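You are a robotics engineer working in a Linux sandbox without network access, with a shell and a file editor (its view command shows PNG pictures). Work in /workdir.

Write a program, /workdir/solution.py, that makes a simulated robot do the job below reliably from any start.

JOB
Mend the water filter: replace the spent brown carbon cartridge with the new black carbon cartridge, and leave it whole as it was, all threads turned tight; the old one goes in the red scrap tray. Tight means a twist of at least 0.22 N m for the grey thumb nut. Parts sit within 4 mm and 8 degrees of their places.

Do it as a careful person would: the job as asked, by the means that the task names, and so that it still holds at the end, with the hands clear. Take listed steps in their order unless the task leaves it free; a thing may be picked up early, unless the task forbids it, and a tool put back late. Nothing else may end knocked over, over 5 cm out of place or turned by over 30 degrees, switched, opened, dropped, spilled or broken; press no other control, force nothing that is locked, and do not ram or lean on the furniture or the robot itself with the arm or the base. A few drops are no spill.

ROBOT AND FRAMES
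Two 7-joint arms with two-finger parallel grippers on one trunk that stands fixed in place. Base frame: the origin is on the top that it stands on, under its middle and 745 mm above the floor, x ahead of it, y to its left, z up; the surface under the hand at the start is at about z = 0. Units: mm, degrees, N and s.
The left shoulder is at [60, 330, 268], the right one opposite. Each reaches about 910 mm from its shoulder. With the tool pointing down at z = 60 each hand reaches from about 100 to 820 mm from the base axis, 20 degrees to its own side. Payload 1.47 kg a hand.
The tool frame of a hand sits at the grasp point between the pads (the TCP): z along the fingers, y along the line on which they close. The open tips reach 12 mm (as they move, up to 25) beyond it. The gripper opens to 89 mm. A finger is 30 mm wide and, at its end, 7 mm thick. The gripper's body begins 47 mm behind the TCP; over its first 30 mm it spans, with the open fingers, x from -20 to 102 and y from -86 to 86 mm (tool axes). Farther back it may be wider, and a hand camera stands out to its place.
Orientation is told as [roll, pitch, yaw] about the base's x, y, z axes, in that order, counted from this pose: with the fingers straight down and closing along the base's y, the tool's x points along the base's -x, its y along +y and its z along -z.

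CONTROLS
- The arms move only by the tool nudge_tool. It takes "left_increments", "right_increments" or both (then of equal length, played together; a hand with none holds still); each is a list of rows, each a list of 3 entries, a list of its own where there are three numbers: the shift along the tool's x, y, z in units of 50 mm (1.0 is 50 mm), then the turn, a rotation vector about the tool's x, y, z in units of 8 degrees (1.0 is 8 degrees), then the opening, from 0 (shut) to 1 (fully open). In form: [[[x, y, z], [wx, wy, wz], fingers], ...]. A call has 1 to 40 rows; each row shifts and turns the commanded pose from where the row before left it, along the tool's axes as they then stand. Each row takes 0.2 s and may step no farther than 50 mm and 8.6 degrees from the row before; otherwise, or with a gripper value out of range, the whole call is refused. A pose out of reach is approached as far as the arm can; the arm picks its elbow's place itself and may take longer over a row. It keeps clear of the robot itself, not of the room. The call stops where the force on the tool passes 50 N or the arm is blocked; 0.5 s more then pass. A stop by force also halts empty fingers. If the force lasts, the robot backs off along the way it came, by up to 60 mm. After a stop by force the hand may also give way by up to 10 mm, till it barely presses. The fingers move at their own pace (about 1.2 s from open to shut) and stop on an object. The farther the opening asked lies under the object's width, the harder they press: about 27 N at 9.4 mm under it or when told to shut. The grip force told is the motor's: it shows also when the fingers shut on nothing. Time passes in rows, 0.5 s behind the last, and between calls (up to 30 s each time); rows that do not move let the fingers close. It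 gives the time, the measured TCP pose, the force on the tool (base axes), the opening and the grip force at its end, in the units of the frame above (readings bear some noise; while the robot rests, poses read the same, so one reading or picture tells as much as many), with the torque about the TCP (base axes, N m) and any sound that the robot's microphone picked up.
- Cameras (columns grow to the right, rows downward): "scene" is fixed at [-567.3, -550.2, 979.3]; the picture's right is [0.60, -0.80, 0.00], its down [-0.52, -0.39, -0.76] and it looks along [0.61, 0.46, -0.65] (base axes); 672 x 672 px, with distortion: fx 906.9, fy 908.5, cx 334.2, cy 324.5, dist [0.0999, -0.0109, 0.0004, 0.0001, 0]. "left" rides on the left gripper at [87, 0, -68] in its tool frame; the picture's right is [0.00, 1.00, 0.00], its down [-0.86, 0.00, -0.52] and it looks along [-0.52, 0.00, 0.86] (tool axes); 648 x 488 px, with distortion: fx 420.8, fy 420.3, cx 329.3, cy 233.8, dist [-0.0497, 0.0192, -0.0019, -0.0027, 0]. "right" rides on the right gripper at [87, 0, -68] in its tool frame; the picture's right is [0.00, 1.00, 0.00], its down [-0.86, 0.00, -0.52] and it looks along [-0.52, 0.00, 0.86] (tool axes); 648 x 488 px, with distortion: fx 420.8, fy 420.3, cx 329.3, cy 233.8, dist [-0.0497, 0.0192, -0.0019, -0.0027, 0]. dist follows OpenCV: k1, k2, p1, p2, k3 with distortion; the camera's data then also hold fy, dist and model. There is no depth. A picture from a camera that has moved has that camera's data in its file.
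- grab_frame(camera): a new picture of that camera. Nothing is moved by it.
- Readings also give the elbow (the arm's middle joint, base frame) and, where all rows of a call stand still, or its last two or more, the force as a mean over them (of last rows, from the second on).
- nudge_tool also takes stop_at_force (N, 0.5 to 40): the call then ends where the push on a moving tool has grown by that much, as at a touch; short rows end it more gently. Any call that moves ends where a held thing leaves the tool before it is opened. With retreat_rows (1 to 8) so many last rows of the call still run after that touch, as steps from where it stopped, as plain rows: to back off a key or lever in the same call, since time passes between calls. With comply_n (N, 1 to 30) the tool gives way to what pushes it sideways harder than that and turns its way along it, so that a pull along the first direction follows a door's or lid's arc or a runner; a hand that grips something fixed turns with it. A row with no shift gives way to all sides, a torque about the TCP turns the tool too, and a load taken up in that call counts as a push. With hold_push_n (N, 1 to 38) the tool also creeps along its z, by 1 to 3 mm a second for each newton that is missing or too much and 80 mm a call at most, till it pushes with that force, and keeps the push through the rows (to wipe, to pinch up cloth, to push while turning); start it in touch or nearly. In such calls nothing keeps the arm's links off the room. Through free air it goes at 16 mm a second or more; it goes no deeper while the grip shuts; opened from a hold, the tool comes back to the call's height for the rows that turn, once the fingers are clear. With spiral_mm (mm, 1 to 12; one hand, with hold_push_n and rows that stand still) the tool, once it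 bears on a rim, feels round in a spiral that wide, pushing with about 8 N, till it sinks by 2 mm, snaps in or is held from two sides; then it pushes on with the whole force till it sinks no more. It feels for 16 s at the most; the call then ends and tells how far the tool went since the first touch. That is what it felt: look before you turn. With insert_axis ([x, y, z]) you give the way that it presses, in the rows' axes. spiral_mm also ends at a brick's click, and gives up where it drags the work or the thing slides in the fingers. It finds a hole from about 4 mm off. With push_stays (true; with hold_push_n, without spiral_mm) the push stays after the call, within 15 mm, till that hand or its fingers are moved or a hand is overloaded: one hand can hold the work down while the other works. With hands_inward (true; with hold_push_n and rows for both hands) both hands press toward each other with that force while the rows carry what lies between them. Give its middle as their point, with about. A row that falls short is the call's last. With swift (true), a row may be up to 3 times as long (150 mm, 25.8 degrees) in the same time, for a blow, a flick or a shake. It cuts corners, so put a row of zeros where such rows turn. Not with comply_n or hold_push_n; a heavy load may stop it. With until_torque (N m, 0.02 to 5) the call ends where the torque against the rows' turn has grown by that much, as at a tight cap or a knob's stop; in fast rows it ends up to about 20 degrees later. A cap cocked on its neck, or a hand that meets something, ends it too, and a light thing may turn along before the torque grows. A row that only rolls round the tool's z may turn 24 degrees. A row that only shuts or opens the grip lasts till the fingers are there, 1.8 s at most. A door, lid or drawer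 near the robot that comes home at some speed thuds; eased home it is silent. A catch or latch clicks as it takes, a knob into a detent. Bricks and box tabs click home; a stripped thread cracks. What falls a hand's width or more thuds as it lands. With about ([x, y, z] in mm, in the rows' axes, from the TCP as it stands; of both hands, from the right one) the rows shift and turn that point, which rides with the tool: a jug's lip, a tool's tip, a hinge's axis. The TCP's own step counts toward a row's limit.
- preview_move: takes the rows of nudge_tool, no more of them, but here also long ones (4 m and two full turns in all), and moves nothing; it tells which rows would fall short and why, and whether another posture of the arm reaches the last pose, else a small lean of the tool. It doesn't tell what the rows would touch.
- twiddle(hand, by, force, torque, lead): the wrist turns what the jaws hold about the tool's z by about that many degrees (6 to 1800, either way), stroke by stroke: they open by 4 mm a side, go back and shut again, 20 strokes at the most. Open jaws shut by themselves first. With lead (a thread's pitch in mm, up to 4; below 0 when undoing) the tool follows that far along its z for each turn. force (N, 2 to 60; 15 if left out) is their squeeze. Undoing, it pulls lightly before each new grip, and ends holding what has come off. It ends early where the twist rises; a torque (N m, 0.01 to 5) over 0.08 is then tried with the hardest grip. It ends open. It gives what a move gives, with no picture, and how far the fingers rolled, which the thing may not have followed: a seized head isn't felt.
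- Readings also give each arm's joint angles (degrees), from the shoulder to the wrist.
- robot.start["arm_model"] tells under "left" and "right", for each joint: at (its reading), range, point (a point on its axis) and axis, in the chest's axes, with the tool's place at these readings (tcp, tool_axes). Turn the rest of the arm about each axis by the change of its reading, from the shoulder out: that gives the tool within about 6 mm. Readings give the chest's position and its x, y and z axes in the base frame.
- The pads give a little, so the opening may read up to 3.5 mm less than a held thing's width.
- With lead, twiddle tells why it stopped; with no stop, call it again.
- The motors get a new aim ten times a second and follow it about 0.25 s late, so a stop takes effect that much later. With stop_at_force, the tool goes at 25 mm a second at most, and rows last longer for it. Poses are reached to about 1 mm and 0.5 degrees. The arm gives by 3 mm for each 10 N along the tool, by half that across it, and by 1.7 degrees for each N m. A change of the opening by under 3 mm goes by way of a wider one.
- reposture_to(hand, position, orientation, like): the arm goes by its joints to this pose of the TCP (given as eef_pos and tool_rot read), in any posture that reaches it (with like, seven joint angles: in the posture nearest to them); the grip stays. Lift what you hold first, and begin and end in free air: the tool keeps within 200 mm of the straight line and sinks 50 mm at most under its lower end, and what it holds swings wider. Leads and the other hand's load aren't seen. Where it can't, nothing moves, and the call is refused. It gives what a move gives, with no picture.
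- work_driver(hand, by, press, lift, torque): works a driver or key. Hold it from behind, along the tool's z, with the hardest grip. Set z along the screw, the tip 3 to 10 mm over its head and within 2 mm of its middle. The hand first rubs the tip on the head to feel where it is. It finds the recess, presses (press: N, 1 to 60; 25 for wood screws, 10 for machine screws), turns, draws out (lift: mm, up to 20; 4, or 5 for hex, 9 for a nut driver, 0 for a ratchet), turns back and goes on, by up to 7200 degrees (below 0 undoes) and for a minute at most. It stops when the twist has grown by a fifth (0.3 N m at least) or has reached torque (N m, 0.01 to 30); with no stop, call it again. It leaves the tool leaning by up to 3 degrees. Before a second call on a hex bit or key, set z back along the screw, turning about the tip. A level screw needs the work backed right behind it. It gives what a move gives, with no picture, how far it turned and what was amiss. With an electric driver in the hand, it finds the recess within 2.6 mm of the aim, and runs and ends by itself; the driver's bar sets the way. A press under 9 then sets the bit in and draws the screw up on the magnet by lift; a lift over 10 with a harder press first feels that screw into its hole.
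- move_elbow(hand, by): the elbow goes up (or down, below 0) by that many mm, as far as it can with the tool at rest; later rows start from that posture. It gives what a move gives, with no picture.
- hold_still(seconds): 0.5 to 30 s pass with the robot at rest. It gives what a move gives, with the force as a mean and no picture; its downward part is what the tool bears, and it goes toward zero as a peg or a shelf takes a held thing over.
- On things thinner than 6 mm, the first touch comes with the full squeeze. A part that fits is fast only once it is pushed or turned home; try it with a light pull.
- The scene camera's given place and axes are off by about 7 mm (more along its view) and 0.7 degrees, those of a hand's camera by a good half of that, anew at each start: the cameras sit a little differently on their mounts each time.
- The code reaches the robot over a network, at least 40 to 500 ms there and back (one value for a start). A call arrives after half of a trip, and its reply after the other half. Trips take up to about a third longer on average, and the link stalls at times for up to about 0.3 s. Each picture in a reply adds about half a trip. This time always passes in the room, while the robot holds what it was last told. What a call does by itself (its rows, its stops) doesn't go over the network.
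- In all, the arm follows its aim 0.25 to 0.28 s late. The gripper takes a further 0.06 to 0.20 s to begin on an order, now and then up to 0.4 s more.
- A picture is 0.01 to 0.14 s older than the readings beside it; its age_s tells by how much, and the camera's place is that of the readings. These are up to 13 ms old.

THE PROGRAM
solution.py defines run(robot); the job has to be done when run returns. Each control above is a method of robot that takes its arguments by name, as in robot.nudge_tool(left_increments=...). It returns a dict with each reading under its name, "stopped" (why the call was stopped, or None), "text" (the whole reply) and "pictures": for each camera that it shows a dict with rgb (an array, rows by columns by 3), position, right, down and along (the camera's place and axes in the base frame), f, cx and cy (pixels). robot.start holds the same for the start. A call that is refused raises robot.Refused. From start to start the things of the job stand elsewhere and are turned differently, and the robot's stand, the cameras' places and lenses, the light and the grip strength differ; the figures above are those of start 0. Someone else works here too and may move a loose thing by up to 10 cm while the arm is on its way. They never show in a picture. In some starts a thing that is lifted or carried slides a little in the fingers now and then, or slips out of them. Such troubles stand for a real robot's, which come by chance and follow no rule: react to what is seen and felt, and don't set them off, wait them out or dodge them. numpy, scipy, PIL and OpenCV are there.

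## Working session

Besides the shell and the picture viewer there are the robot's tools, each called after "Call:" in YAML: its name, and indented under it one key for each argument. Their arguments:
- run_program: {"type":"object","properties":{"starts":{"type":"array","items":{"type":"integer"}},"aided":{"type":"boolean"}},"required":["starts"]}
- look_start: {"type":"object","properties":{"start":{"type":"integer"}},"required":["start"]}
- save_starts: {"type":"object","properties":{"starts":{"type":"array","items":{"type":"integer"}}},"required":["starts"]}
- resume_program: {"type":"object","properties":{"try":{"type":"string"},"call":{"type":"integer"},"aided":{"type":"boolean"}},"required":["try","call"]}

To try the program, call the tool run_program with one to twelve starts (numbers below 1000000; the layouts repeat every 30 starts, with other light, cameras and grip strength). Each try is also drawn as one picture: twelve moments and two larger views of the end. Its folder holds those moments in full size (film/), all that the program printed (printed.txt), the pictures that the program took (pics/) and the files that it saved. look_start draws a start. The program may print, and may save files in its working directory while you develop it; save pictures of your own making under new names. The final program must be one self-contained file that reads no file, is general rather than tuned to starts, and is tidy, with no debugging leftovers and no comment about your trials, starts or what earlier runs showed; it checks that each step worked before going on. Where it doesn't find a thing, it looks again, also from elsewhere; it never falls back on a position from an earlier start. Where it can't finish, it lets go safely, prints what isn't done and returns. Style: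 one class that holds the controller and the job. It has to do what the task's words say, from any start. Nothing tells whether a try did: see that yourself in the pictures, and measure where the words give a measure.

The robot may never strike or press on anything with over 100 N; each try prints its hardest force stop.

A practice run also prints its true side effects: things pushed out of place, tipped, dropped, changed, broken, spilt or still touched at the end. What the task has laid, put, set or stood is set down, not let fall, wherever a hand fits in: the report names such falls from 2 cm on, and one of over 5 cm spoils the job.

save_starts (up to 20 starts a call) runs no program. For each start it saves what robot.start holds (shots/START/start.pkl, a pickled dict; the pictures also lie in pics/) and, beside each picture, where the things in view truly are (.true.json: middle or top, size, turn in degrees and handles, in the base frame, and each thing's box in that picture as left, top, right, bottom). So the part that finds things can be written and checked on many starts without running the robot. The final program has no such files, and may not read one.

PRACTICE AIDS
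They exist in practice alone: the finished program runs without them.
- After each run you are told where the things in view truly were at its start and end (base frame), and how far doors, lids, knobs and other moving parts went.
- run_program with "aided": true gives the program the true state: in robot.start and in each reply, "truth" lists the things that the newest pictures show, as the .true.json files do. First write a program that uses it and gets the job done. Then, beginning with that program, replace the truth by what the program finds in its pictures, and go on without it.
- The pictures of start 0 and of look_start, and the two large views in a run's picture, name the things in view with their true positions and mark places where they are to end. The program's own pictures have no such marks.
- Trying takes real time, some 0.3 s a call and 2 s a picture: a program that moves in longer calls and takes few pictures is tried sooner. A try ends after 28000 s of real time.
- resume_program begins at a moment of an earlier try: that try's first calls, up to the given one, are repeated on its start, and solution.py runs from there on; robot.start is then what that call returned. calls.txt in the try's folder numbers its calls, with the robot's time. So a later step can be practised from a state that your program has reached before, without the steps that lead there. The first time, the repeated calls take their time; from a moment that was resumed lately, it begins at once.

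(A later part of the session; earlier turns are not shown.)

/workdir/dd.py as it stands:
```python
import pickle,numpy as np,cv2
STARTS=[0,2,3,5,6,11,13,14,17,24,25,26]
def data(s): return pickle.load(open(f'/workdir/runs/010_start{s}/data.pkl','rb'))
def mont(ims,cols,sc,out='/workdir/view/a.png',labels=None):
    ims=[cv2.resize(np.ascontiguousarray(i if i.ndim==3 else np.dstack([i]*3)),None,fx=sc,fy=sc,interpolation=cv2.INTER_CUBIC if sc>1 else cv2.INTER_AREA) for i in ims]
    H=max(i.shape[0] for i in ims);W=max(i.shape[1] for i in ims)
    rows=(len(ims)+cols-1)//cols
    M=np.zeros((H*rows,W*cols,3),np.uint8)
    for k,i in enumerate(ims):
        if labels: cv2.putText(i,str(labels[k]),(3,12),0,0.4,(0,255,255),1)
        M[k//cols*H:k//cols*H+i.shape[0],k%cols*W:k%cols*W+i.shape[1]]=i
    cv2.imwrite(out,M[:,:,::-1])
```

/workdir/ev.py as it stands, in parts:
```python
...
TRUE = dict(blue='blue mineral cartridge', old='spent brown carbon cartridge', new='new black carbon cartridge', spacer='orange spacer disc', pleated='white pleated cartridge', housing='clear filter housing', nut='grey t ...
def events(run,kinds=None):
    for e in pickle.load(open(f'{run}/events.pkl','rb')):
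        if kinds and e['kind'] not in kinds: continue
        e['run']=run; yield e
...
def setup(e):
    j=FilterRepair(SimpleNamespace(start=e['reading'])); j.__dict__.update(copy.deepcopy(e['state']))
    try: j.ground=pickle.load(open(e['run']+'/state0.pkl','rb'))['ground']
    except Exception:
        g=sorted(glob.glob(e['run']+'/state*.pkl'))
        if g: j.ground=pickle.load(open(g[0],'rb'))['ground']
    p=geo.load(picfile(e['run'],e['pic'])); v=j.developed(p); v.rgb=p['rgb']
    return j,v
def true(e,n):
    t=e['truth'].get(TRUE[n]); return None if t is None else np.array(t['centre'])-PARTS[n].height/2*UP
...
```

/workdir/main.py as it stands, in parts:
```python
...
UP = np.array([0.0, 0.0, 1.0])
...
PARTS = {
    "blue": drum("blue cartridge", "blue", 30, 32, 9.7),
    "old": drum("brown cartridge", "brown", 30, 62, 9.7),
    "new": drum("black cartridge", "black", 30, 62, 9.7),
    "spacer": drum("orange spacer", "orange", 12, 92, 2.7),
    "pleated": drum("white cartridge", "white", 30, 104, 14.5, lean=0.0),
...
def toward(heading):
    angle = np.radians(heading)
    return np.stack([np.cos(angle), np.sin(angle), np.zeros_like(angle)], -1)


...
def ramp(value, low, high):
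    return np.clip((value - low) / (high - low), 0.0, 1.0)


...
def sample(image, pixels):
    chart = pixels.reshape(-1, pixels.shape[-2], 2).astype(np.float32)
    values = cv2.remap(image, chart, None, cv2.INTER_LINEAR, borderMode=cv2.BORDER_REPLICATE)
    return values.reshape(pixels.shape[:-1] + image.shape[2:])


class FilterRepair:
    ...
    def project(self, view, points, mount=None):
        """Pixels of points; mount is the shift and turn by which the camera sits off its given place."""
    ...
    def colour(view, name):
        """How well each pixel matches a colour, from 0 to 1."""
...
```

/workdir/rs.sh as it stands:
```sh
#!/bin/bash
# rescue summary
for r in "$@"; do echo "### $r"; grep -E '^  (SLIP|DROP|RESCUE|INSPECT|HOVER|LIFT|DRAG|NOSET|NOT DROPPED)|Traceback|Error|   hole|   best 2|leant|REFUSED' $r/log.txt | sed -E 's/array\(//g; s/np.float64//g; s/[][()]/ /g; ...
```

Call:
run_program:
  starts: [0,1,2,3,4,5,6,7,8,9,10,11]
  aided: true

```text
start 0: the program ran to its end; ended at 739 s after 526 calls; force stops 0; side effects: purifier cap on the floor; picture: runs/028_start0/film.png
truly, at the start (base frame, mm): water filter base middle [157.0, -12.0, 91.0], turned -108.0 degrees; blue mineral cartridge middle [146.0, -8.0, 47.0], turned -108.0 degrees; new black carbon cartridge middle [103.0, -221.0, 15.0], turned -158.0 degrees; orange spacer disc middle [146.0, -8.0, 98.0], turned -108.0 degrees; white pleated cartridge middle [146.0, -8.0, 119.0], turned -108.0 degrees; clear filter housing middle [146.0, -8.0, 94.0], turned -108.0 degrees; grey thumb nut middle [146.0, -8.0, 163.0], turned -108.0 degrees; yellow end cap middle [146.0, -8.0, 180.0], turned -108.0 degrees; spent brown carbon cartridge middle [146.0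, -8.0, 77.0], turned -108.0 degrees; purifier scrap top [261.0, 190.0, 4.0], turned -90.0 degrees; water filter leaflet middle [478.0, 9.0, 133.0], turned -99.0 degrees; red scrap tray middle [261.0, 190.0, 6.0], turned -90.0 degrees; green tray middle [247.0, -269.0, 6.0], turned -96.0 degrees
truly, at the end (base frame, mm): water filter base middle [158.0, -15.0, 91.0], turned -112.0 degrees; blue mineral cartridge middle [147.0, -11.0, 47.0], turned -112.0 degrees; new black carbon cartridge middle [148.0, -10.0, 77.0], turned 64.0 degrees; orange spacer disc middle [148.0, -11.0, 98.0], turned -128.0 degrees; white pleated cartridge middle [148.0, -11.0, 119.0], turned -103.0 degrees; clear filter housing middle [148.0, -10.0, 94.0], turned -113.0 degrees; grey thumb nut middle [148.0, -11.0, 163.0], turned -62.0 degrees; spent brown carbon cartridge middle [262.0, 187.0, 19.0], turned -144.0 degrees; purifier scrap top [261.0, 190.0, 4.0], turned -90.0 degrees; water filter leaflet middle [478.0, 9.0, 133.0], turned -99.0 degrees
the end cap slipped out of the fingers
the thumb nut slipped out of the fingers
the thumb nut slipped out of the fingers
the end cap slipped out of the fingers
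Stopped: the end cap is not to be found. Not done: fit the end cap.

start 1: the program ran to its end; ended at 806 s after 545 calls; force stops 0; side effects: none; picture: runs/028_start1/film.png
truly, at the start (base frame, mm): water filter base middle [216.0, -37.0, 91.0], turned -78.0 degrees; blue mineral cartridge middle [205.0, -39.0, 47.0], turned -78.0 degrees; new black carbon cartridge middle [232.0, -242.0, 19.0], turned 91.0 degrees; orange spacer disc middle [205.0, -39.0, 98.0], turned -78.0 degrees; white pleated cartridge middle [205.0, -39.0, 119.0], turned -78.0 degrees; clear filter housing middle [205.0, -39.0, 94.0], turned -78.0 degrees; grey thumb nut middle [205.0, -39.0, 163.0], turned -78.0 degrees; yellow end cap middle [205.0, -39.0, 180.0], turned -78.0 degrees; spent brown carbon cartridge middle [205.0, -39.0, 77.0], turned -78.0 degrees; water filter leaflet middle [469.0, 9.0, 133.0], turned -87.0 degrees; green tray middle [232.0, -242.0, 6.0], turned -89.0 degrees; red scrap tray middle [261.0, 190.0, 6.0], turned -90.0 degrees
truly, at the end (base frame, mm): water filter base middle [215.0, -37.0, 91.0], turned -76.0 degrees; blue mineral cartridge middle [204.0, -40.0, 47.0], turned -76.0 degrees; new black carbon cartridge middle [205.0, -39.0, 77.0], turned 13.0 degrees; orange spacer disc middle [204.0, -39.0, 98.0], turned -89.0 degrees; white pleated cartridge middle [205.0, -40.0, 119.0], turned -75.0 degrees; clear filter housing middle [204.0, -39.0, 94.0], turned -63.0 degrees; grey thumb nut middle [204.0, -40.0, 163.0], turned -85.0 degrees; yellow end cap middle [204.0, -40.0, 180.0], turned -75.0 degrees; water filter leaflet middle [469.0, 9.0, 133.0], turned -87.0 degrees; green tray middle [232.0, -242.0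, 6.0], turned -89.0 degrees; red scrap tray middle [261.0, 190.0, 6.0], turned -90.0 degrees
the black cartridge slipped out of the fingers
the housing slipped out of the fingers
The filter is mended.

start 2: the program ran to its end; ended at 418 s after 236 calls; force stops 0; side effects: purifier spent was dropped, not set down; picture: runs/028_start2/film.png
truly, at the start (base frame, mm): water filter base middle [191.0, -83.0, 91.0], turned -70.0 degrees; blue mineral cartridge middle [180.0, -87.0, 47.0], turned -70.0 degrees; new black carbon cartridge middle [284.0, -329.0, 19.0], turned 143.0 degrees; orange spacer disc middle [180.0, -87.0, 98.0], turned -70.0 degrees; white pleated cartridge middle [180.0, -87.0, 119.0], turned -70.0 degrees; clear filter housing middle [180.0, -87.0, 94.0], turned -70.0 degrees; grey thumb nut middle [180.0, -87.0, 163.0], turned -70.0 degrees; yellow end cap middle [180.0, -87.0, 180.0], turned -70.0 degrees; spent brown carbon cartridge middle [180.0, -87.0, 77.0], turned -70.0 degrees; purifier scrap top [265.0, 188.0, 4.0], turned -92.0 degrees; water filter leaflet middle [478.0, -5.0, 133.0], turned -94.0 degrees; green tray middle [250.0, -311.0, 6.0], turned -77.0 degrees
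truly, at the end (base frame, mm): water filter base middle [191.0, -83.0, 91.0], turned -70.0 degrees; blue mineral cartridge middle [180.0, -87.0, 47.0], turned -70.0 degrees; new black carbon cartridge middle [284.0, -329.0, 19.0], turned 143.0 degrees; orange spacer disc middle [104.0, -201.0, 6.0], turned -153.0 degrees; white pleated cartridge middle [377.0, -408.0, 15.0], turned -48.0 degrees; clear filter housing middle [104.0, 104.0, 62.0], turned -50.0 degrees; grey thumb nut middle [264.0, 8.0, 7.0], turned -75.0 degrees; yellow end cap middle [173.0, 57.0, 8.0], turned -77.0 degrees; spent brown carbon cartridge middle [170.0, 19.0, 15.0], turned -148.0 degrees; purifier scrap top [265.0, 188.0, 4.0], turned -92.0 degrees; water filter leaflet middle [478.0, -5.0, 133.0], turned -94.0 degrees
the brown cartridge slipped out of the fingers
Stopped: the brown cartridge is not to be found. Not done: put the brown cartridge in the red tray; fit the black cartridge; fit the orange spacer; fit the white cartridge; fit the housing; fit the thumb nut; fit the end cap.

start 3: the program ran to its end; ended at 854 s after 488 calls; force stops 0; side effects: none; picture: runs/028_start3/film.png
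truly, at the start (base frame, mm): water filter base middle [190.0, 53.0, 91.0], turned -108.0 degrees; blue mineral cartridge middle [179.0, 56.0, 47.0], turned -108.0 degrees; new black carbon cartridge middle [98.0, -97.0, 15.0], turned -18.0 degrees; orange spacer disc middle [179.0, 56.0, 98.0], turned -108.0 degrees; white pleated cartridge middle [179.0, 56.0, 119.0], turned -108.0 degrees; clear filter housing middle [179.0, 56.0, 94.0], turned -108.0 degrees; grey thumb nut middle [179.0, 56.0, 163.0], turned -108.0 degrees; yellow end cap middle [179.0, 56.0, 180.0], turned -108.0 degrees; spent brown carbon cartridge middle [179.0, 56.0, 77.0], turned -108.0 degrees; water filter leaflet middle [474.0, 107.0, 133.0], turned -99.0 degrees
truly, at the end (base frame, mm): water filter base middle [190.0, 53.0, 91.0], turned -108.0 degrees; blue mineral cartridge middle [179.0, 56.0, 47.0], turned -108.0 degrees; new black carbon cartridge middle [178.0, 56.0, 77.0], turned -120.0 degrees; orange spacer disc middle [179.0, 57.0, 98.0], turned -109.0 degrees; white pleated cartridge middle [179.0, 56.0, 119.0], turned -109.0 degrees; clear filter housing middle [179.0, 56.0, 94.0], turned -108.0 degrees; grey thumb nut middle [179.0, 56.0, 163.0], turned -119.0 degrees; yellow end cap middle [179.0, 56.0, 180.0], turned -108.0 degrees; spent brown carbon cartridge middle [260.0, 236.0, 19.0], turned 49.0 degrees; red scrap tray middle [261.0, 240.0, 6.0], turned -90.0 degrees; water filter leaflet middle [474.0, 107.0, 133.0], turned -99.0 degrees; green tray middle [261.0, -218.0, 6.0], turned -96.0 degrees
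the black cartridge slipped out of the fingers
The filter is mended.

start 4: the program ran to its end; ended at 743 s after 531 calls; force stops 0; side effects: none; picture: runs/028_start4/film.png
truly, at the start (base frame, mm): water filter base middle [218.0, -26.0, 91.0], turned -59.0 degrees; blue mineral cartridge middle [208.0, -31.0, 47.0], turned -59.0 degrees; new black carbon cartridge middle [162.0, -240.0, 15.0], turned -163.0 degrees; orange spacer disc middle [208.0, -31.0, 98.0], turned -59.0 degrees; white pleated cartridge middle [208.0, -31.0, 119.0], turned -59.0 degrees; clear filter housing middle [208.0, -31.0, 94.0], turned -59.0 degrees; grey thumb nut middle [208.0, -31.0, 163.0], turned -59.0 degrees; yellow end cap middle [208.0, -31.0, 180.0], turned -59.0 degrees; spent brown carbon cartridge middle [208.0, -31.0, 77.0], turned -59.0 degrees; purifier scrap top [265.0, 175.0, 4.0], turned -116.0 degrees; water filter leaflet middle [498.0, 16.0, 133.0], turned -90.0 degrees; green tray middle [262.0, -268.0, 6.0], turned -101.0 degrees; red scrap tray middle [265.0, 175.0, 6.0], turned -116.0 degrees
truly, at the end (base frame, mm): water filter base middle [218.0, -26.0, 91.0], turned -59.0 degrees; blue mineral cartridge middle [208.0, -31.0, 47.0], turned -60.0 degrees; new black carbon cartridge middle [209.0, -31.0, 77.0], turned 179.0 degrees; orange spacer disc middle [209.0, -32.0, 98.0], turned -72.0 degrees; white pleated cartridge middle [209.0, -32.0, 119.0], turned -61.0 degrees; clear filter housing middle [110.0, -109.0, 62.0], turned -89.0 degrees; yellow end cap middle [152.0, 89.0, 8.0], turned -35.0 degrees; spent brown carbon cartridge middle [264.0, 176.0, 19.0], turned 99.0 degrees; purifier scrap top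 [265.0, 175.0, 4.0], turned -116.0 degrees; green tray middle [262.0, -268.0, 6.0], turned -101.0 degrees; red scrap tray middle [265.0, 175.0, 6.0], turned -116.0 degrees; water filter leaflet middle [498.0, 16.0, 133.0], turned -90.0 degrees
the housing slipped out of the fingers
the housing slipped out of the fingers
Stopped: the housing does not get to its place. Not done: fit the housing; fit the thumb nut; fit the end cap.

start 5: the program ran to its end; ended at 349 s after 203 calls; force stops 0; side effects: none; picture: runs/028_start5/film.png
truly, at the start (base frame, mm): water filter base middle [170.0, 11.0, 91.0], turned -157.0 degrees; blue mineral cartridge middle [166.0, 22.0, 47.0], turned -157.0 degrees; new black carbon cartridge middle [283.0, -292.0, 19.0], turned -30.0 degrees; orange spacer disc middle [166.0, 22.0, 98.0], turned -157.0 degrees; white pleated cartridge middle [166.0, 22.0, 119.0], turned -157.0 degrees; clear filter housing middle [166.0, 22.0, 94.0], turned -157.0 degrees; grey thumb nut middle [166.0, 22.0, 163.0], turned -157.0 degrees; yellow end cap middle [166.0, 22.0, 180.0], turned -157.0 degrees; spent brown carbon cartridge middle [166.0, 22.0, 77.0], turned -157.0 degrees; purifier scrap top [274.0, 239.0, 4.0], turned -101.0 degrees; water filter leaflet middle [495.0, 50.0, 133.0], turned -90.0 degrees; red scrap tray middle [274.0, 239.0, 6.0], turned -101.0 degrees; green tray middle [252.0, -262.0, 6.0], turned -88.0 degrees
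truly, at the end (base frame, mm): water filter base middle [170.0, 11.0, 91.0], turned -157.0 degrees; blue mineral cartridge middle [165.0, 22.0, 47.0], turned -157.0 degrees; new black carbon cartridge middle [283.0, -292.0, 19.0], turned -30.0 degrees; orange spacer disc middle [165.0, 22.0, 98.0], turned -157.0 degrees; white pleated cartridge middle [166.0, 21.0, 119.0], turned -158.0 degrees; clear filter housing middle [175.0, 18.0, 135.0], turned -143.0 degrees; grey thumb nut middle [87.0, 137.0, 7.0], turned 122.0 degrees; yellow end cap middle [249.0, 120.0, 8.0], turned -162.0 degrees; spent brown carbon cartridge middle [165.0, 22.0, 77.0], turned -157.0 degrees; purifier scrap top [274.0, 239.0, 4.0], turned -101.0 degrees; green tray middle [252.0, -262.0, 6.0], turned -88.0 degrees; water filter leaflet middle [495.0, 50.0, 133.0], turned -90.0 degrees; red scrap tray middle [274.0, 239.0, 6.0], turned -101.0 degrees
the housing slipped out of the fingers
Stopped: the housing is not to be found. Not done: take off the housing; take off the white cartridge; take off the orange spacer; put the brown cartridge in the red tray; fit the black cartridge; fit the orange spacer; fit the white cartridge; fit the housing; fit the thumb nut; fit the end cap.

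start 6: the program ran to its end; ended at 866 s after 590 calls; force stops 0; side effects: none; picture: runs/028_start6/film.png
truly, at the start (base frame, mm): water filter base middle [239.0, -119.0, 91.0], turned -106.0 degrees; blue mineral cartridge middle [228.0, -116.0, 47.0], turned -106.0 degrees; new black carbon cartridge middle [205.0, -312.0, 19.0], turned 147.0 degrees; orange spacer disc middle [228.0, -116.0, 98.0], turned -106.0 degrees; clear filter housing middle [228.0, -116.0, 94.0], turned -106.0 degrees; grey thumb nut middle [228.0, -116.0, 163.0], turned -106.0 degrees; yellow end cap middle [228.0, -116.0, 180.0], turned -106.0 degrees; spent brown carbon cartridge middle [228.0, -116.0, 77.0], turned -106.0 degrees; purifier scrap top [265.0, 148.0, 4.0], turned -103.0 degrees; water filter leaflet middle [495.0, -86.0, 133.0], turned -99.0 degrees; green tray middle [238.0, -302.0, 6.0], turned -89.0 degrees
truly, at the end (base frame, mm): water filter base middle [239.0, -119.0, 91.0], turned -106.0 degrees; blue mineral cartridge middle [228.0, -116.0, 47.0], turned -106.0 degrees; new black carbon cartridge middle [228.0, -115.0, 77.0], turned -109.0 degrees; orange spacer disc middle [228.0, -115.0, 98.0], turned -96.0 degrees; white pleated cartridge middle [228.0, -115.0, 119.0], turned -106.0 degrees; clear filter housing middle [228.0, -115.0, 94.0], turned -106.0 degrees; grey thumb nut middle [228.0, -116.0, 163.0], turned -60.0 degrees; yellow end cap middle [228.0, -116.0, 180.0], turned 147.0 degrees; spent brown carbon cartridge middle [265.0, 150.0, 19.0], turned 159.0 degrees; purifier scrap top [265.0, 148.0, 4.0], turned -103.0 degrees; water filter leaflet middle [495.0, -86.0, 133.0], turned -99.0 degrees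; green tray middle [238.0, -302.0, 6.0], turned -89.0 degrees; red scrap tray middle [265.0, 148.0, 6.0], turned -103.0 degrees
the end cap slipped out of the fingers
the thumb nut slipped out of the fingers
the thumb nut slipped out of the fingers
The filter is mended.

start 7: the program ran to its end; ended at 298 s after 189 calls; force stops 0; side effects: none; picture: runs/028_start7/film.png
truly, at the start (base frame, mm): water filter base middle [195.0, -65.0, 91.0], turned -95.0 degrees; blue mineral cartridge middle [183.0, -64.0, 47.0], turned -95.0 degrees; new black carbon cartridge middle [167.0, -194.0, 15.0], turned 8.0 degrees; clear filter housing middle [183.0, -64.0, 94.0], turned -95.0 degrees; grey thumb nut middle [183.0, -64.0, 163.0], turned -95.0 degrees; yellow end cap middle [183.0, -64.0, 180.0], turned -95.0 degrees; purifier scrap top [265.0, 156.0, 4.0], turned -97.0 degrees; water filter leaflet middle [499.0, 15.0, 133.0], turned -94.0 degrees; green tray middle [252.0, -260.0, 6.0], turned -98.0 degrees; red scrap tray middle [265.0, 156.0, 6.0], turned -97.0 degrees
truly, at the end (base frame, mm): water filter base middle [195.0, -65.0, 91.0], turned -95.0 degrees; blue mineral cartridge middle [183.0, -64.0, 47.0], turned -95.0 degrees; new black carbon cartridge middle [167.0, -194.0, 15.0], turned 8.0 degrees; orange spacer disc middle [183.0, -64.0, 98.0], turned -95.0 degrees; white pleated cartridge middle [183.0, -64.0, 119.0], turned -95.0 degrees; clear filter housing middle [433.0, -348.0, 37.0], turned -90.0 degrees; grey thumb nut middle [289.0, -12.0, 7.0], turned -116.0 degrees; yellow end cap middle [168.0, 56.0, 8.0], turned -86.0 degrees; spent brown carbon cartridge middle [183.0, -64.0, 77.0], turned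 -95.0 degrees; purifier scrap top [264.0, 156.0, 4.0], turned -97.0 degrees; green tray middle [252.0, -260.0, 6.0], turned -98.0 degrees; water filter leaflet middle [500.0, 15.0, 133.0], turned -94.0 degrees
the housing slipped out of the fingers
Stopped: the housing is not to be found. Not done: take off the housing; take off the white cartridge; take off the orange spacer; put the brown cartridge in the red tray; fit the black cartridge; fit the orange spacer; fit the white cartridge; fit the housing; fit the thumb nut; fit the end cap.

start 8: the program ran to its end; ended at 477 s after 315 calls; force stops 0; side effects: none; picture: runs/028_start8/film.png
truly, at the start (base frame, mm): water filter base middle [195.0, 9.0, 91.0], turned -60.0 degrees; blue mineral cartridge middle [185.0, 4.0, 47.0], turned -60.0 degrees; new black carbon cartridge middle [296.0, -239.0, 19.0], turned -77.0 degrees; clear filter housing middle [185.0, 4.0, 94.0], turned -60.0 degrees; grey thumb nut middle [185.0, 4.0, 163.0], turned -60.0 degrees; yellow end cap middle [185.0, 4.0, 180.0], turned -60.0 degrees; spent brown carbon cartridge middle [185.0, 4.0, 77.0], turned -60.0 degrees; purifier scrap top [261.0, 221.0, 4.0], turned -84.0 degrees; water filter leaflet middle [478.0, 70.0, 133.0], turned -83.0 degrees; red scrap tray middle [261.0, 221.0, 6.0], turned -84.0 degrees; green tray middle [261.0, -219.0, 6.0], turned -88.0 degrees
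truly, at the end (base frame, mm): water filter base middle [195.0, 9.0, 91.0], turned -60.0 degrees; blue mineral cartridge middle [185.0, 4.0, 47.0], turned -60.0 degrees; new black carbon cartridge middle [296.0, -239.0, 19.0], turned -77.0 degrees; orange spacer disc middle [185.0, 4.0, 98.0], turned -60.0 degrees; white pleated cartridge middle [185.0, 4.0, 119.0], turned -60.0 degrees; clear filter housing middle [66.0, -162.0, 38.0], turned 47.0 degrees; grey thumb nut middle [298.0, -88.0, 7.0], turned -173.0 degrees; yellow end cap middle [153.0, 119.0, 8.0], turned -31.0 degrees; spent brown carbon cartridge middle [185.0, 4.0, 77.0], turned -60.0 degrees; purifier scrap top [261.0, 221.0, 4.0], turned -84.0 degrees; green tray middle [261.0, -219.0, 6.0], turned -88.0 degrees
the housing slipped out of the fingers
Stopped: the housing does not get to its place. Not done: take off the housing; take off the white cartridge; take off the orange spacer; put the brown cartridge in the red tray; fit the black cartridge; fit the orange spacer; fit the white cartridge; fit the housing; fit the thumb nut; fit the end cap.

start 9: the program ran to its end; ended at 810 s after 522 calls; force stops 0; side effects: none; picture: runs/028_start9/film.png
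truly, at the start (base frame, mm): water filter base middle [192.0, 68.0, 91.0], turned -108.0 degrees; blue mineral cartridge middle [181.0, 72.0, 47.0], turned -108.0 degrees; new black carbon cartridge middle [210.0, -76.0, 15.0], turned -54.0 degrees; orange spacer disc middle [181.0, 72.0, 98.0], turned -108.0 degrees; white pleated cartridge middle [181.0, 72.0, 119.0], turned -108.0 degrees; clear filter housing middle [181.0, 72.0, 94.0], turned -108.0 degrees; grey thumb nut middle [181.0, 72.0, 163.0], turned -108.0 degrees; yellow end cap middle [181.0, 72.0, 180.0], turned -108.0 degrees; spent brown carbon cartridge middle [181.0, 72.0, 77.0], turned -108.0 degrees; purifier scrap top [230.0, 283.0, 4.0], turned -100.0 degrees; water filter leaflet middle [442.0, 80.0, 133.0], turned -96.0 degrees; red scrap tray middle [230.0, 283.0, 6.0], turned -100.0 degrees
truly, at the end (base frame, mm): water filter base middle [192.0, 68.0, 91.0], turned -108.0 degrees; blue mineral cartridge middle [181.0, 72.0, 47.0], turned -108.0 degrees; new black carbon cartridge middle [182.0, 72.0, 77.0], turned 128.0 degrees; orange spacer disc middle [182.0, 71.0, 98.0], turned -112.0 degrees; white pleated cartridge middle [181.0, 72.0, 119.0], turned -97.0 degrees; clear filter housing middle [182.0, 72.0, 94.0], turned -110.0 degrees; grey thumb nut middle [181.0, 72.0, 163.0], turned -114.0 degrees; yellow end cap middle [181.0, 72.0, 180.0], turned -37.0 degrees; spent brown carbon cartridge middle [241.0, 266.0, 19.0], turned 9.0 degrees; purifier scrap top [230.0, 283.0, 4.0], turned -100.0 degrees; water filter leaflet middle [442.0, 80.0, 133.0], turned -96.0 degrees; red scrap tray middle [230.0, 283.0, 6.0], turned -100.0 degrees; green tray middle [175.0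, -215.0, 6.0], turned -84.0 degrees
the housing slipped out of the fingers
the brown cartridge slipped out of the fingers
the black cartridge slipped out of the fingers
The filter is mended.

start 10: the program ran to its end; ended at 1026 s after 632 calls; force stops 0; side effects: none; picture: runs/028_start10/film.png
truly, at the start (base frame, mm): water filter base middle [142.0, 36.0, 91.0], turned -84.0 degrees; blue mineral cartridge middle [130.0, 35.0, 47.0], turned -84.0 degrees; new black carbon cartridge middle [164.0, -138.0, 15.0], turned 112.0 degrees; orange spacer disc middle [130.0, 35.0, 98.0], turned -84.0 degrees; white pleated cartridge middle [130.0, 35.0, 119.0], turned -84.0 degrees; clear filter housing middle [130.0, 35.0, 94.0], turned -84.0 degrees; grey thumb nut middle [130.0, 35.0, 163.0], turned -84.0 degrees; yellow end cap middle [130.0, 35.0, 180.0], turned -84.0 degrees; spent brown carbon cartridge middle [130.0, 35.0, 77.0], turned -84.0 degrees; purifier scrap top [271.0, 282.0, 4.0], turned -86.0 degrees; water filter leaflet middle [502.0, 33.0, 133.0], turned -91.0 degrees; green tray middle [274.0, -180.0, 6.0], turned -96.0 degrees; red scrap tray middle [271.0, 282.0, 6.0], turned -86.0 degrees
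truly, at the end (base frame, mm): water filter base middle [142.0, 36.0, 91.0], turned -84.0 degrees; blue mineral cartridge middle [130.0, 35.0, 47.0], turned -84.0 degrees; new black carbon cartridge middle [130.0, 35.0, 77.0], turned 108.0 degrees; orange spacer disc middle [131.0, 35.0, 98.0], turned -2.0 degrees; white pleated cartridge middle [131.0, 35.0, 119.0], turned -84.0 degrees; clear filter housing middle [131.0, 36.0, 94.0], turned -84.0 degrees; grey thumb nut middle [130.0, 35.0, 163.0], turned -95.0 degrees; yellow end cap middle [130.0, 35.0, 180.0], turned -92.0 degrees; spent brown carbon cartridge middle [271.0, 282.0, 19.0], turned -132.0 degrees; purifier scrap top [271.0, 282.0, 4.0], turned -86.0 degrees; green tray middle [274.0, -180.0, 6.0], turned -96.0 degrees; red scrap tray middle [271.0, 282.0, 6.0], turned -86.0 degrees; water filter leaflet middle [502.0, 33.0, 133.0], turned -91.0 degrees
the orange spacer slipped out of the fingers
the orange spacer slipped out of the fingers
The filter is mended.

start 11: the program ran to its end; ended at 914 s after 584 calls; force stops 0; side effects: none; picture: runs/028_start11/film.png
truly, at the start (base frame, mm): water filter base middle [141.0, -124.0, 91.0], turned -79.0 degrees; blue mineral cartridge middle [130.0, -126.0, 47.0], turned -79.0 degrees; new black carbon cartridge middle [201.0, -285.0, 19.0], turned -86.0 degrees; orange spacer disc middle [130.0, -126.0, 98.0], turned -79.0 degrees; clear filter housing middle [130.0, -126.0, 94.0], turned -79.0 degrees; grey thumb nut middle [130.0, -126.0, 163.0], turned -79.0 degrees; yellow end cap middle [130.0, -126.0, 180.0], turned -79.0 degrees; spent brown carbon cartridge middle [130.0, -126.0, 77.0], turned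 -79.0 degrees; purifier scrap top [264.0, 150.0, 4.0], turned -93.0 degrees; water filter leaflet middle [492.0, -18.0, 133.0], turned -91.0 degrees; red scrap tray middle [264.0, 150.0, 6.0], turned -93.0 degrees; green tray middle [234.0, -310.0, 6.0], turned -92.0 degrees
truly, at the end (base frame, mm): water filter base middle [141.0, -124.0, 91.0], turned -79.0 degrees; blue mineral cartridge middle [130.0, -126.0, 47.0], turned -79.0 degrees; new black carbon cartridge middle [130.0, -126.0, 77.0], turned 71.0 degrees; orange spacer disc middle [129.0, -126.0, 98.0], turned 17.0 degrees; clear filter housing middle [129.0, -126.0, 94.0], turned -69.0 degrees; grey thumb nut middle [130.0, -126.0, 163.0], turned -79.0 degrees; yellow end cap middle [130.0, -126.0, 180.0], turned -64.0 degrees; spent brown carbon cartridge middle [261.0, 150.0, 19.0], turned -82.0 degrees; purifier scrap top [264.0, 150.0, 4.0], turned -93.0 degrees; green tray middle [234.0, -310.0, 6.0], turned -92.0 degrees; red scrap tray middle [264.0, 150.0, 6.0], turned -93.0 degrees; water filter leaflet middle [492.0, -18.0, 133.0], turned -91.0 degrees
the white cartridge slipped out of the fingers
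the orange spacer slipped out of the fingers
the white cartridge slipped out of the fingers
The filter is mended.
```

```bash
cd /workdir; W=500 ./rs.sh runs/028_start{2,4,5,7,8}
```

```text
### runs/028_start2
 DROP old 219 51 50 
SLIP old 221 54 86 56 35 |

### runs/028_start4
 DROP housing 71 -106 40 
SLIP housing 72 -106 176 87 0 | best 2 1.93 70,-108, 62 , 0,0,1 | INSPECT housing 70 -108 0 69.7,-108, 62 ,0,0 true 70.0,-108.0,62.0 0 -36.0
DROP housing 197 -38 203 
SLIP housing 196 -39 338 66 -0 | best 2 1.35 125,-84, 50 , -0.77,-0.5,-0.4 | INSPECT housing 86 -112 0 124.9,-84.2, 50.2 ,114,-147 true 125.0,-84.0,53.0 116 -74.0| HOVER 0 None 
RESCUE housing call 376| HOVER 4 63 -124 29 33 -60 -5 -5 | LIFT False None| DRAG| HOVER 30 157 -57 134 60 0 8 8 | best 2 1.34 114,-73, 58 , -0.07,-0.51,-0.86 | INSPECT housing 111 -97 0 113.9,-73.5, 57.9 ,149,-97 true 112.0,-69.0,59.0 144 -78.0| HOVER 0 None 
RESCUE housing call 400| HOVER 0 None | LIFT False None| DRAG| HOVER 44 119 -74 155 67 0 14 14 | best 2 1.42 114,-108, 60 , -0.1,-0.02,-1 | INSPECT housing 110 -108 0 114.1,-107.8, 62 ,180,0 true 110.0,-109.0,62.0 180 -89.0| HOVER 0 None 
RESCUE housing call 417| HOVER 0 None | LIFT False None| DRAG| HOVER 60 114 -108 149 66 0 14 14 | best 2 1.38 113,-108, 60 , -0.08,-0.02,-1 | INSPECT housing 111 -105 0 113.2,-107.6, 62 ,180,0 true 110.0,-109.0,62.0 180 -89.0| HOVER 0 None 
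RESCUE housing call 433| HOVER 0 None | LIFT False None| DRAG| HOVER 60 113 -108 149 67 0 14 14 | best 2 1.27 99,-106, 63 , 0.18,-0.04,-0.98 | INSPECT housing 111 -106 0 99.2,-106.1, 62.7 ,169,-11 true 110.0,-109.0,62.0 180 -89.0| HOVER 0 None 
RESCUE housing call 449| HOVER 0 None | LIFT False None| DRAG| HOVER 47 121 -111 155 65 0 14 14 | best 2 1.31 99,-106, 61 , 0.17,-0.03,-0.99 | INSPECT housing 111 -106 0 99.3,-106.3, 61.2 ,170,-12 true 110.0,-109.0,62.0 180 -89.0| HOVER 0 None 
RESCUE housing call 465| HOVER 0 None | LIFT False None| DRAG| HOVER 47 122 -111 153 64 0 14 14 | best 2 1.36 104,-100, 66 , 0.13,-0.15,-0.98 | INSPECT housing 111 -105 0 104,-99.6, 66.2 ,169,-50 true 110.0,-109.0,62.0 180 -89.0| HOVER 0 None 
RESCUE housing call 481| HOVER 0 None | LIFT False None| DRAG| HOVER 46 121 -116 159 64 0 14 14 | best 2 1.27 98,-109, 63 , 0.2, 0.02,-0.98 | INSPECT housing 107 -110 0 98.1,-109.3, 63.1 ,168,5 true 110.0,-109.0,62.0 180 -89.0| HOVER 0 None 
RESCUE housing call 497| HOVER 0 None | LIFT False None| DRAG| HOVER 48 121 -113 156 64 0 14 14 | best 2 1.41 113,-108, 60 , -0.08,-0.02,-1 | INSPECT housing 112 -106 0 113.4,-107.9, 62 ,180,0 true 110.0,-109.0,62.0 180 -89.0| HOVER 0 None 
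RESCUE housing call 513| HOVER 0 None | LIFT False None| DRAG| HOVER 60 113 -108 149 66 0 14 14 | best 2 1.42 113,-107, 60 , -0.08,-0.03,-1 | INSPECT housing 109 -105 0 113.3,-107.5, 62 ,180,0 true 110.0,-109.0,62.0 180 -89.0|

### runs/028_start5
 DROP housing 199 -37 193 
SLIP housing 199 -38 329 64 -0 | best 2 0.91 364,-47, 43 , 1 ,-0.04, 0.06 | INSPECT housing 416 -57 0 None true 175.0,18.0,135.0 16 -143.0| best 2 0.89 214, 16, 65 , -0.87,-0.01, 0.5 | INSPECT housing 231 -11 0 None true 175.0,18.0,135.0 16 -143.0| best 2 -inf None| INSPECT housing 185 57 0 None true 175.0,18.0,135.0 16 -143.0| best 2 0.65 173,-14, 53 , 0.92,0.27,0.3 | INSPECT housing 168 -41 0 None true 175.0,18.0,135.0 16 -143.0|

### runs/028_start7
 DROP housing 275 -79 180 
SLIP housing 275 -80 316 50 -0 | best 2 1.47 321, 23, 40 , 0.66,-0.75,-0.03 | INSPECT housing 349 -7 0 320.7, 23.4, 40.3 ,92,-49 true 321.0,22.0,38.0 90 -138.0| HOVER 0 None 
RESCUE housing call 153| HOVER 3 364 -26 54 131 0 -21 -21 | LIFT True 30, 31, 0.0 , 32, 5.0 , 34, -5.0 | best 2 1.24 431,-333, 38 , -1 ,-0 ,-0.05 | INSPECT housing 386 -334 0 430.7,-333.3, 38.3 ,93,-180 true 430.0,-332.0,37.0 90 91.0| HOVER 0 None 
RESCUE housing call 178| HOVER 11 365 -334 51 0 0 -5 -5 | LIFT False None| DRAG| HOVER 25 491 -328 104 -70 0 10 10 |

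### runs/028_start8
 DROP housing 94 -109 124 
SLIP housing 93 -109 260 63 -0 | best 2 1.58 107,-220, 36 , 0.73,-0.68, 0.02 | INSPECT housing 139 -254 0 107.4,-220.2, 35.6 ,89,-43 true 107.0,-221.0,37.0 90 47.0| HOVER 0 None 
RESCUE housing call 154| HOVER 1 None -5 | LIFT False None| DRAG| HOVER 11 135 -246 102 39 35 7 7 | best 2 1.32 95,-174, 36 , 0.74,-0.67, 0.01 | INSPECT housing 128 -205 0 94.8,-174, 35.8 ,89,-42 true 95.0,-175.0,37.0 90 48.0| HOVER 0 None 
RESCUE housing call 172| HOVER 2 None 7 | LIFT False None| DRAG| HOVER 16 97 -183 101 66 20 9 9 | best 2 1.37 77,-155, 37 , 0.74,-0.67, 0.01 | INSPECT housing 109 -187 0 77.2,-154.9, 36.6 ,89,-42 true 76.0,-156.0,37.0 90 48.0| HOVER 0 None 
RESCUE housing call 190| HOVER 4 None -3 | LIFT False None| DRAG| HOVER 17 95 -177 102 88 20 9 9 | best 2 1.44 59,-150, 40 , 0.72,-0.69,-0.06 | INSPECT housing 93 -183 0 59.1,-150.1, 39.8 ,93,-44 true 59.0,-151.0,38.0 90 47.0| HOVER 0 None 
RESCUE housing call 209| HOVER 0 None | LIFT False None| DRAG| HOVER 33 17 -108 106 51 0 12 12 | best 2 1.45 43,-169, 36 , 0.72,-0.69,-0.02 | INSPECT housing 75 -200 0 42.9,-169.1, 36.4 ,91,-44 true 43.0,-169.0,38.0 90 47.0| HOVER 0 None 
RESCUE housing call 225| HOVER 0 None | LIFT False None| DRAG| HOVER 31 7 -137 100 55 0 11 11 | best 2 1.45 51,-184, 40 , 0.72,-0.69,-0.03 | INSPECT housing 83 -216 0 50.9,-183.9, 39.6 ,92,-44 true 51.0,-185.0,38.0 90 -133.0| HOVER 0 None 
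RESCUE housing call 242| HOVER 0 None | LIFT False None| DRAG| HOVER 32 9 -154 106 55 20 8 8 | best 2 1.35 81,-153, 36 , 0.74,-0.68, 0.02 | INSPECT housing 114 -185 0 80.8,-153.3, 35.5 ,89,-43 true 81.0,-153.0,38.0 90 47.0| HOVER 0 None 
RESCUE housing call 259| HOVER 4 None -2 | LIFT False None| DRAG| HOVER 14 95 -178 101 67 20 9 9 | best 2 1.32 75,-154, 38 , 0.73,-0.68,-0 | INSPECT housing 107 -188 0 74.6,-154.2, 38 ,90,-43 true 74.0,-155.0,37.0 90 47.0| HOVER 0 None 
RESCUE housing call 278| HOVER 4 None -9 | LIFT False None| DRAG| HOVER 20 70 -154 103 97 20 9 9 | best 2 1.43 67,-160, 40 , 0.7,-0.71,-0.07 | INSPECT housing 100 -194 0 66.8,-160.3, 40.2 ,94,-45 true 66.0,-162.0,38.0 90 47.0| HOVER 0 None 
RESCUE housing call 297| HOVER 0 None | LIFT False None| DRAG| HOVER 32 26 -117 107 49 0 12 12 | best 2 1.45 67,-161, 39 , 0.71,-0.7,-0.06 | INSPECT housing 99 -193 0 66.9,-160.8, 39.1 ,93,-45 true 66.0,-162.0,38.0 90 47.0|
```

```bash
cd /workdir && cat ev.py; grep -nA40 'DROP old' runs/028_start2/log.txt | cut -c1-170 | head -40; ls runs/028_start2/pics | tail -12
```

```text
import pickle,glob,json,copy,sys,importlib
from main import *
from dd import mont
import geo
TRUE = dict(blue='blue mineral cartridge', old='spent brown carbon cartridge', new='new black carbon cartridge', spacer='orange spacer disc', pleated='white pleated cartridge', housing='clear filter housing', nut='grey thumb nut', cap='yellow end cap')
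def events(run,kinds=None):
    for e in pickle.load(open(f'{run}/events.pkl','rb')):
        if kinds and e['kind'] not in kinds: continue
        e['run']=run; yield e
def picfile(run,n):
    calls=[int(l.split()[0]) for l in open(run+'/log.txt') if l.strip().endswith(' photo')]
    fs=sorted(glob.glob(run+'/pics/*_right.png'),key=lambda f:int(f.split('/')[-1].split('_')[0]))
    return fs[len(fs)-len(calls)+calls.index(n)]
def setup(e):
    j=FilterRepair(SimpleNamespace(start=e['reading'])); j.__dict__.update(copy.deepcopy(e['state']))
    try: j.ground=pickle.load(open(e['run']+'/state0.pkl','rb'))['ground']
    except Exception:
        g=sorted(glob.glob(e['run']+'/state*.pkl'))
        if g: j.ground=pickle.load(open(g[0],'rb'))['ground']
    p=geo.load(picfile(e['run'],e['pic'])); v=j.developed(p); v.rgb=p['rgb']
    return j,v
def true(e,n):
    t=e['truth'].get(TRUE[n]); return None if t is None else np.array(t['centre'])-PARTS[n].height/2*UP
def draw(j,v,items,box=None,gain=True,sc=2):
    im=v.rgb
    if gain: im=np.uint8(255*(im/255)**.7)
    im=cv2.resize(im,None,fx=sc,fy=sc,interpolation=cv2.INTER_CUBIC); allp=[]
    for rings,o,R,col in items:
        P,N=j.outline(v,rings,o,R,j.mount); uv=j.project(v,o+P@R.T); allp.append(uv)
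        for a in uv: cv2.circle(im,tuple((a*sc+(sc-1)/2).round().astype(int)),1,col,-1)
    if box:
        c=np.vstack(allp).mean(0); c=np.clip(c,np.array(box)/2,v.size-np.array(box)/2); x0,y0=((c-np.array(box)/2)*sc).astype(int); im=im[y0:y0+box[1]*sc,x0:x0+box[0]*sc]
    return im
215:  DROP old [219.  51.  50.]
216-212 t=357/485 nudge right_i=1 p[220.8, 54.0, 86.5] r[0, -35, -124] F[0.0, 0.8, 0.5] T-0.01 w43.1 q[48, 30, 20, 103, -3, 83, 13] e499 
217-  SLIP old [221.  54.  86.  56.  35.]
218-213 t=359/487 nudge right_i=1 p[220.8, 54.0, 86.5] r[0, -35, -124] F[-0.2, -0.7, -0.7] T0.03 w74.3 q[48, 30, 20, 103, -3, 83, 13] e499 
219-215 t=363/490 nudge right_i=13 p[222.4, 54.9, 249.6] r[0, 0, -113] F[-0.5, -0.2, 0.1] T0.03 w88.9 q[44, -11, 22, 125, 4, 66, -3] e564 
220-216 t=364/490 nudge right_i=1 p[222.4, 55.0, 249.5] r[0, 0, -113] F[0.3, -0.7, 0.6] T0.0 w88.9 q[44, -11, 22, 125, 4, 66, -3] e564 
221-217 photo
222-219 t=374/506 nudge right_i=14 p[221.8, 57.2, 339.3] r[0, 0, 157] F[1.1, -0.2, -0.2] T0.03 w88.9 q[38, -13, 26, 111, 6, 81, 85] e563 
223-220 t=375/507 nudge right_i=1 p[221.9, 57.2, 339.1] r[0, 0, 157] F[-0.9, 0.4, 0.8] T0.01 w88.9 q[38, -13, 26, 111, 6, 81, 85] e563 
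224-221 photo
225-   best 1 0.97 (array([77., -1., 33.]), array([-0.83,  0.04,  0.55]))
226-223 t=386/522 nudge right_i=21 p[367.6, -338.5, 421.9] r[0, 31, -80] F[-0.5, -0.4, -0.3] T-0.01 w88.9 q[70, -58, -49, 110, -12, 101, -70] e449 
227-224 t=388/524 move_ hand=right by=300.0 p[367.5, -338.4, 422.5] r[0, 31, -80] F[-1.7, -0.9, 0.2] T-0.01 w88.9 q[7, -24, -23, 110, 20, 104, -110] e556 right hand out o
228-225 t=389/524 nudge right_i=1 p[367.6, -338.4, 422.4] r[0, 31, -80] F[-0.5, 0.2, -0.1] T-0.02 w88.9 q[8, -24, -23, 110, 20, 104, -110] e556 
229-226 photo
230-228 t=398/540 nudge right_i=8 p[269.5, -224.2, 421.7] r[0, 30, -40] F[-0.9, -0.1, -0.8] T0.02 w88.9 q[21, -31, -12, 114, 19, 114, -124] e546 
231-229 t=399/541 nudge right_i=1 p[269.7, -224.3, 421.7] r[0, 31, -40] F[-0.4, 0.2, -0.1] T0.01 w88.9 q[21, -30, -12, 114, 19, 114, -124] e547 
232-230 photo
233-   best 1 1.02 (array([178.,   8.,  30.]), array([-0.8 ,  0.6 ,  0.02]))
234-232 t=408/555 nudge right_i=14 p[279.6, 92.9, 420.5] r[0, 31, -10] F[-0.5, 0.2, -0.2] T0.0 w88.9 q[40, 14, 10, 71, 26, 110, -114] e540 
235-233 t=409/555 nudge right_i=1 p[279.6, 92.7, 420.6] r[0, 31, -10] F[0.2, 0.1, -0.1] T0.01 w88.9 q[40, 14, 10, 71, 26, 110, -114] e543 
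236-234 photo
237-   best 1 1.01 (array([65.,  5., 33.]), array([-0.85,  0.19,  0.48]))
238-235 t=416/566 nudge right_i=1 p[279.6, 92.7, 420.6] r[0, 31, -10] F[-0.1, -1.0, -0.5] T0.0 w88.9 q[40, 14, 10, 71, 26, 110, -114] e543 
239-236 t=417/567 nudge right_i=4 p[278.5, 94.4, 449.8] r[0, 31, -10] F[-0.1, -0.1, -0.3] T0.0 w88.9 q[40, 17, 11, 62, 26, 115, -111] e532 
240_right.json
240_right.png
257_right.json
257_right.png
261_right.json
261_right.png
267_right.json
267_right.png
271_right.json
271_right.png
276_right.json
276_right.png
```

```bash
cd /workdir && cat > t1.py <<'E'
from ev import *
import sys
run=sys.argv[1]
ims=[]
for e in events(run,['glimpse']):
    j,v=setup(e); n=e['name']
    a=np.uint8(255*(v.rgb/255)**.8); m=np.uint8(255*j.colour(v,PARTS[n].colour))
    ims.append(np.hstack([a,np.dstack([m]*3)])[::1,::1])
    print(e['pic'], e['truth'].get(TRUE[n],{}).get('centre'))
im=np.vstack(ims[:int(sys.argv[2])]); cv2.imwrite('t.png',im[...,::-1])
E
python3 t1.py runs/028_start2 2
```

```text
217 [170.0, 19.0, 15.0]
221 [170.0, 19.0, 15.0]
226 [170.0, 19.0, 15.0]
230 [170.0, 19.0, 15.0]
234 [170.0, 19.0, 15.0]
```

View /workdir/t.png

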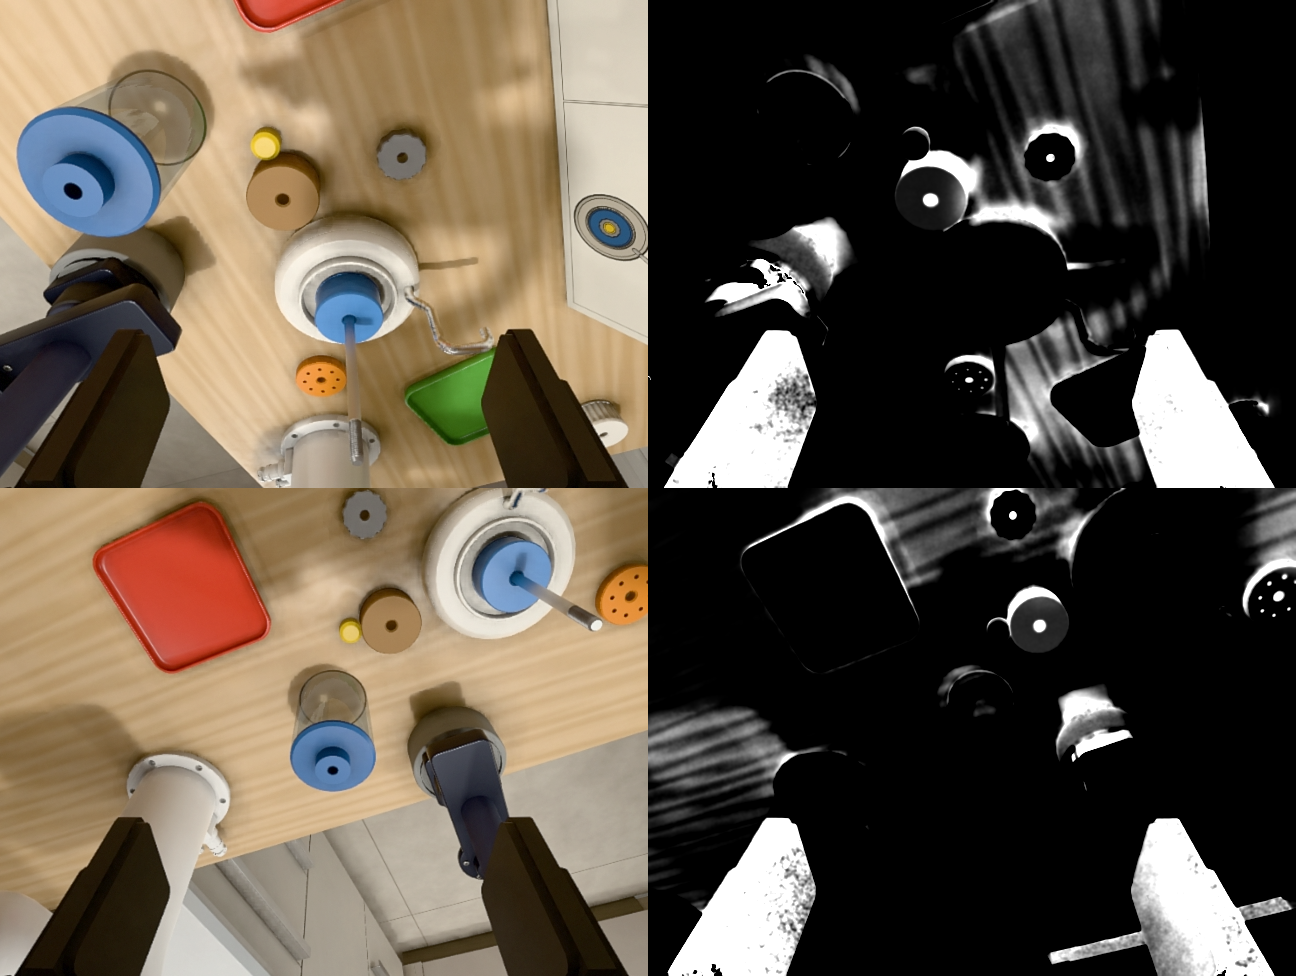

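```bash
cd /workdir && cat > t2.py <<'E'
from ev import *
import glob
rows=[]
for run in sorted(glob.glob('runs/02[018]_start*')):
    try: es=[e for e in events(run,['part','glimpse','close']) if e['name']=='old' and TRUE['old'] in e['truth']]
    except Exception as x: continue
    es=[e for e in es if 'old' not in e['state']['stack']][:1]
    for e in es:
        try: j,v=setup(e)
        except Exception as x: continue
        t=true(e,'old')
        ring=toward(np.arange(0,360,20.))
        top=j.project(v,t+30*UP+18*ring)
        hue,sat,val=v.hsv
        warm=ramp(hue,12,18)*ramp(hue,44,38); pl=(warm>.5)&(sat>.26)&(sat<.6)&(val>.15)
        T=[np.median(sample(c,top[None])) for c in v.hsv]
        lo=pl&(val<np.percentile(val[pl],15)); hi=pl&(val>np.percentile(val[pl],60))
        print(run[5:], 'top %.1f %.2f %.2f'%tuple(T), '| wood %.1f %.2f %.2f'%tuple(np.median(c[pl]) for c in v.hsv), '| dark %.1f %.2f %.2f'%tuple(np.median(c[lo]) for c in v.hsv), '| mask %.2f'%np.median(sample(j.colour(v,'brown'),top[None])))
E
python3 t2.py
```

```text
021_start115 top 32.3 0.76 0.43 | wood 31.1 0.45 0.62 | dark 31.9 0.52 0.44 | mask 0.92
021_start38 top 33.6 0.70 0.36 | wood 32.5 0.32 0.64 | dark 34.0 0.48 0.37 | mask 1.00
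021_start45 top 31.4 0.80 0.47 | wood 29.7 0.47 0.73 | dark 30.2 0.54 0.53 | mask 0.92
021_start51 top 32.4 0.75 0.34 | wood 30.8 0.39 0.62 | dark 31.3 0.50 0.40 | mask 1.00
021_start57 top 32.0 0.78 0.34 | wood 31.2 0.42 0.64 | dark 30.9 0.49 0.45 | mask 1.00
021_start58 top 31.1 0.72 0.39 | wood 30.2 0.41 0.71 | dark 30.3 0.51 0.47 | mask 0.99
021_start62 top 30.5 0.66 0.42 | wood 29.2 0.38 0.62 | dark 30.0 0.48 0.41 | mask 0.92
021_start63 top 31.6 0.63 0.46 | wood 31.9 0.38 0.71 | dark 31.8 0.47 0.46 | mask 0.74
021_start66 top 32.2 0.74 0.39 | wood 31.9 0.41 0.76 | dark 32.9 0.50 0.44 | mask 1.00
021_start72 top 31.1 0.78 0.32 | wood 28.1 0.38 0.64 | dark 28.5 0.48 0.42 | mask 1.00
021_start90 top 31.7 0.70 0.36 | wood 30.6 0.34 0.67 | dark 30.9 0.48 0.41 | mask 1.00
028_start0 top 29.5 0.59 0.54 | wood 30.2 0.37 0.87 | dark 30.6 0.48 0.53 | mask 0.46
028_start1 top 34.0 0.75 0.38 | wood 33.7 0.42 0.63 | dark 34.5 0.53 0.39 | mask 0.99
028_start10 top 32.0 0.80 0.33 | wood 30.5 0.44 0.60 | dark 30.5 0.52 0.44 | mask 1.00
028_start11 top 31.0 0.80 0.41 | wood 29.2 0.46 0.68 | dark 29.9 0.46 0.45 | mask 1.00
028_start2 top 31.5 0.57 0.64 | wood 34.0 0.44 0.64 | dark 35.2 0.49 0.44 | mask 0.08
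028_start3 top 31.6 0.68 0.45 | wood 31.3 0.39 0.73 | dark 31.3 0.49 0.49 | mask 0.89
028_start4 top 32.2 0.79 0.38 | wood 29.5 0.40 0.65 | dark 30.8 0.54 0.43 | mask 1.00
028_start6 top 32.6 0.76 0.35 | wood 32.8 0.40 0.71 | dark 32.6 0.51 0.43 | mask 1.00
028_start9 top 33.5 0.61 0.51 | wood 35.1 0.38 0.60 | dark 35.1 0.50 0.40 | mask 0.56
```

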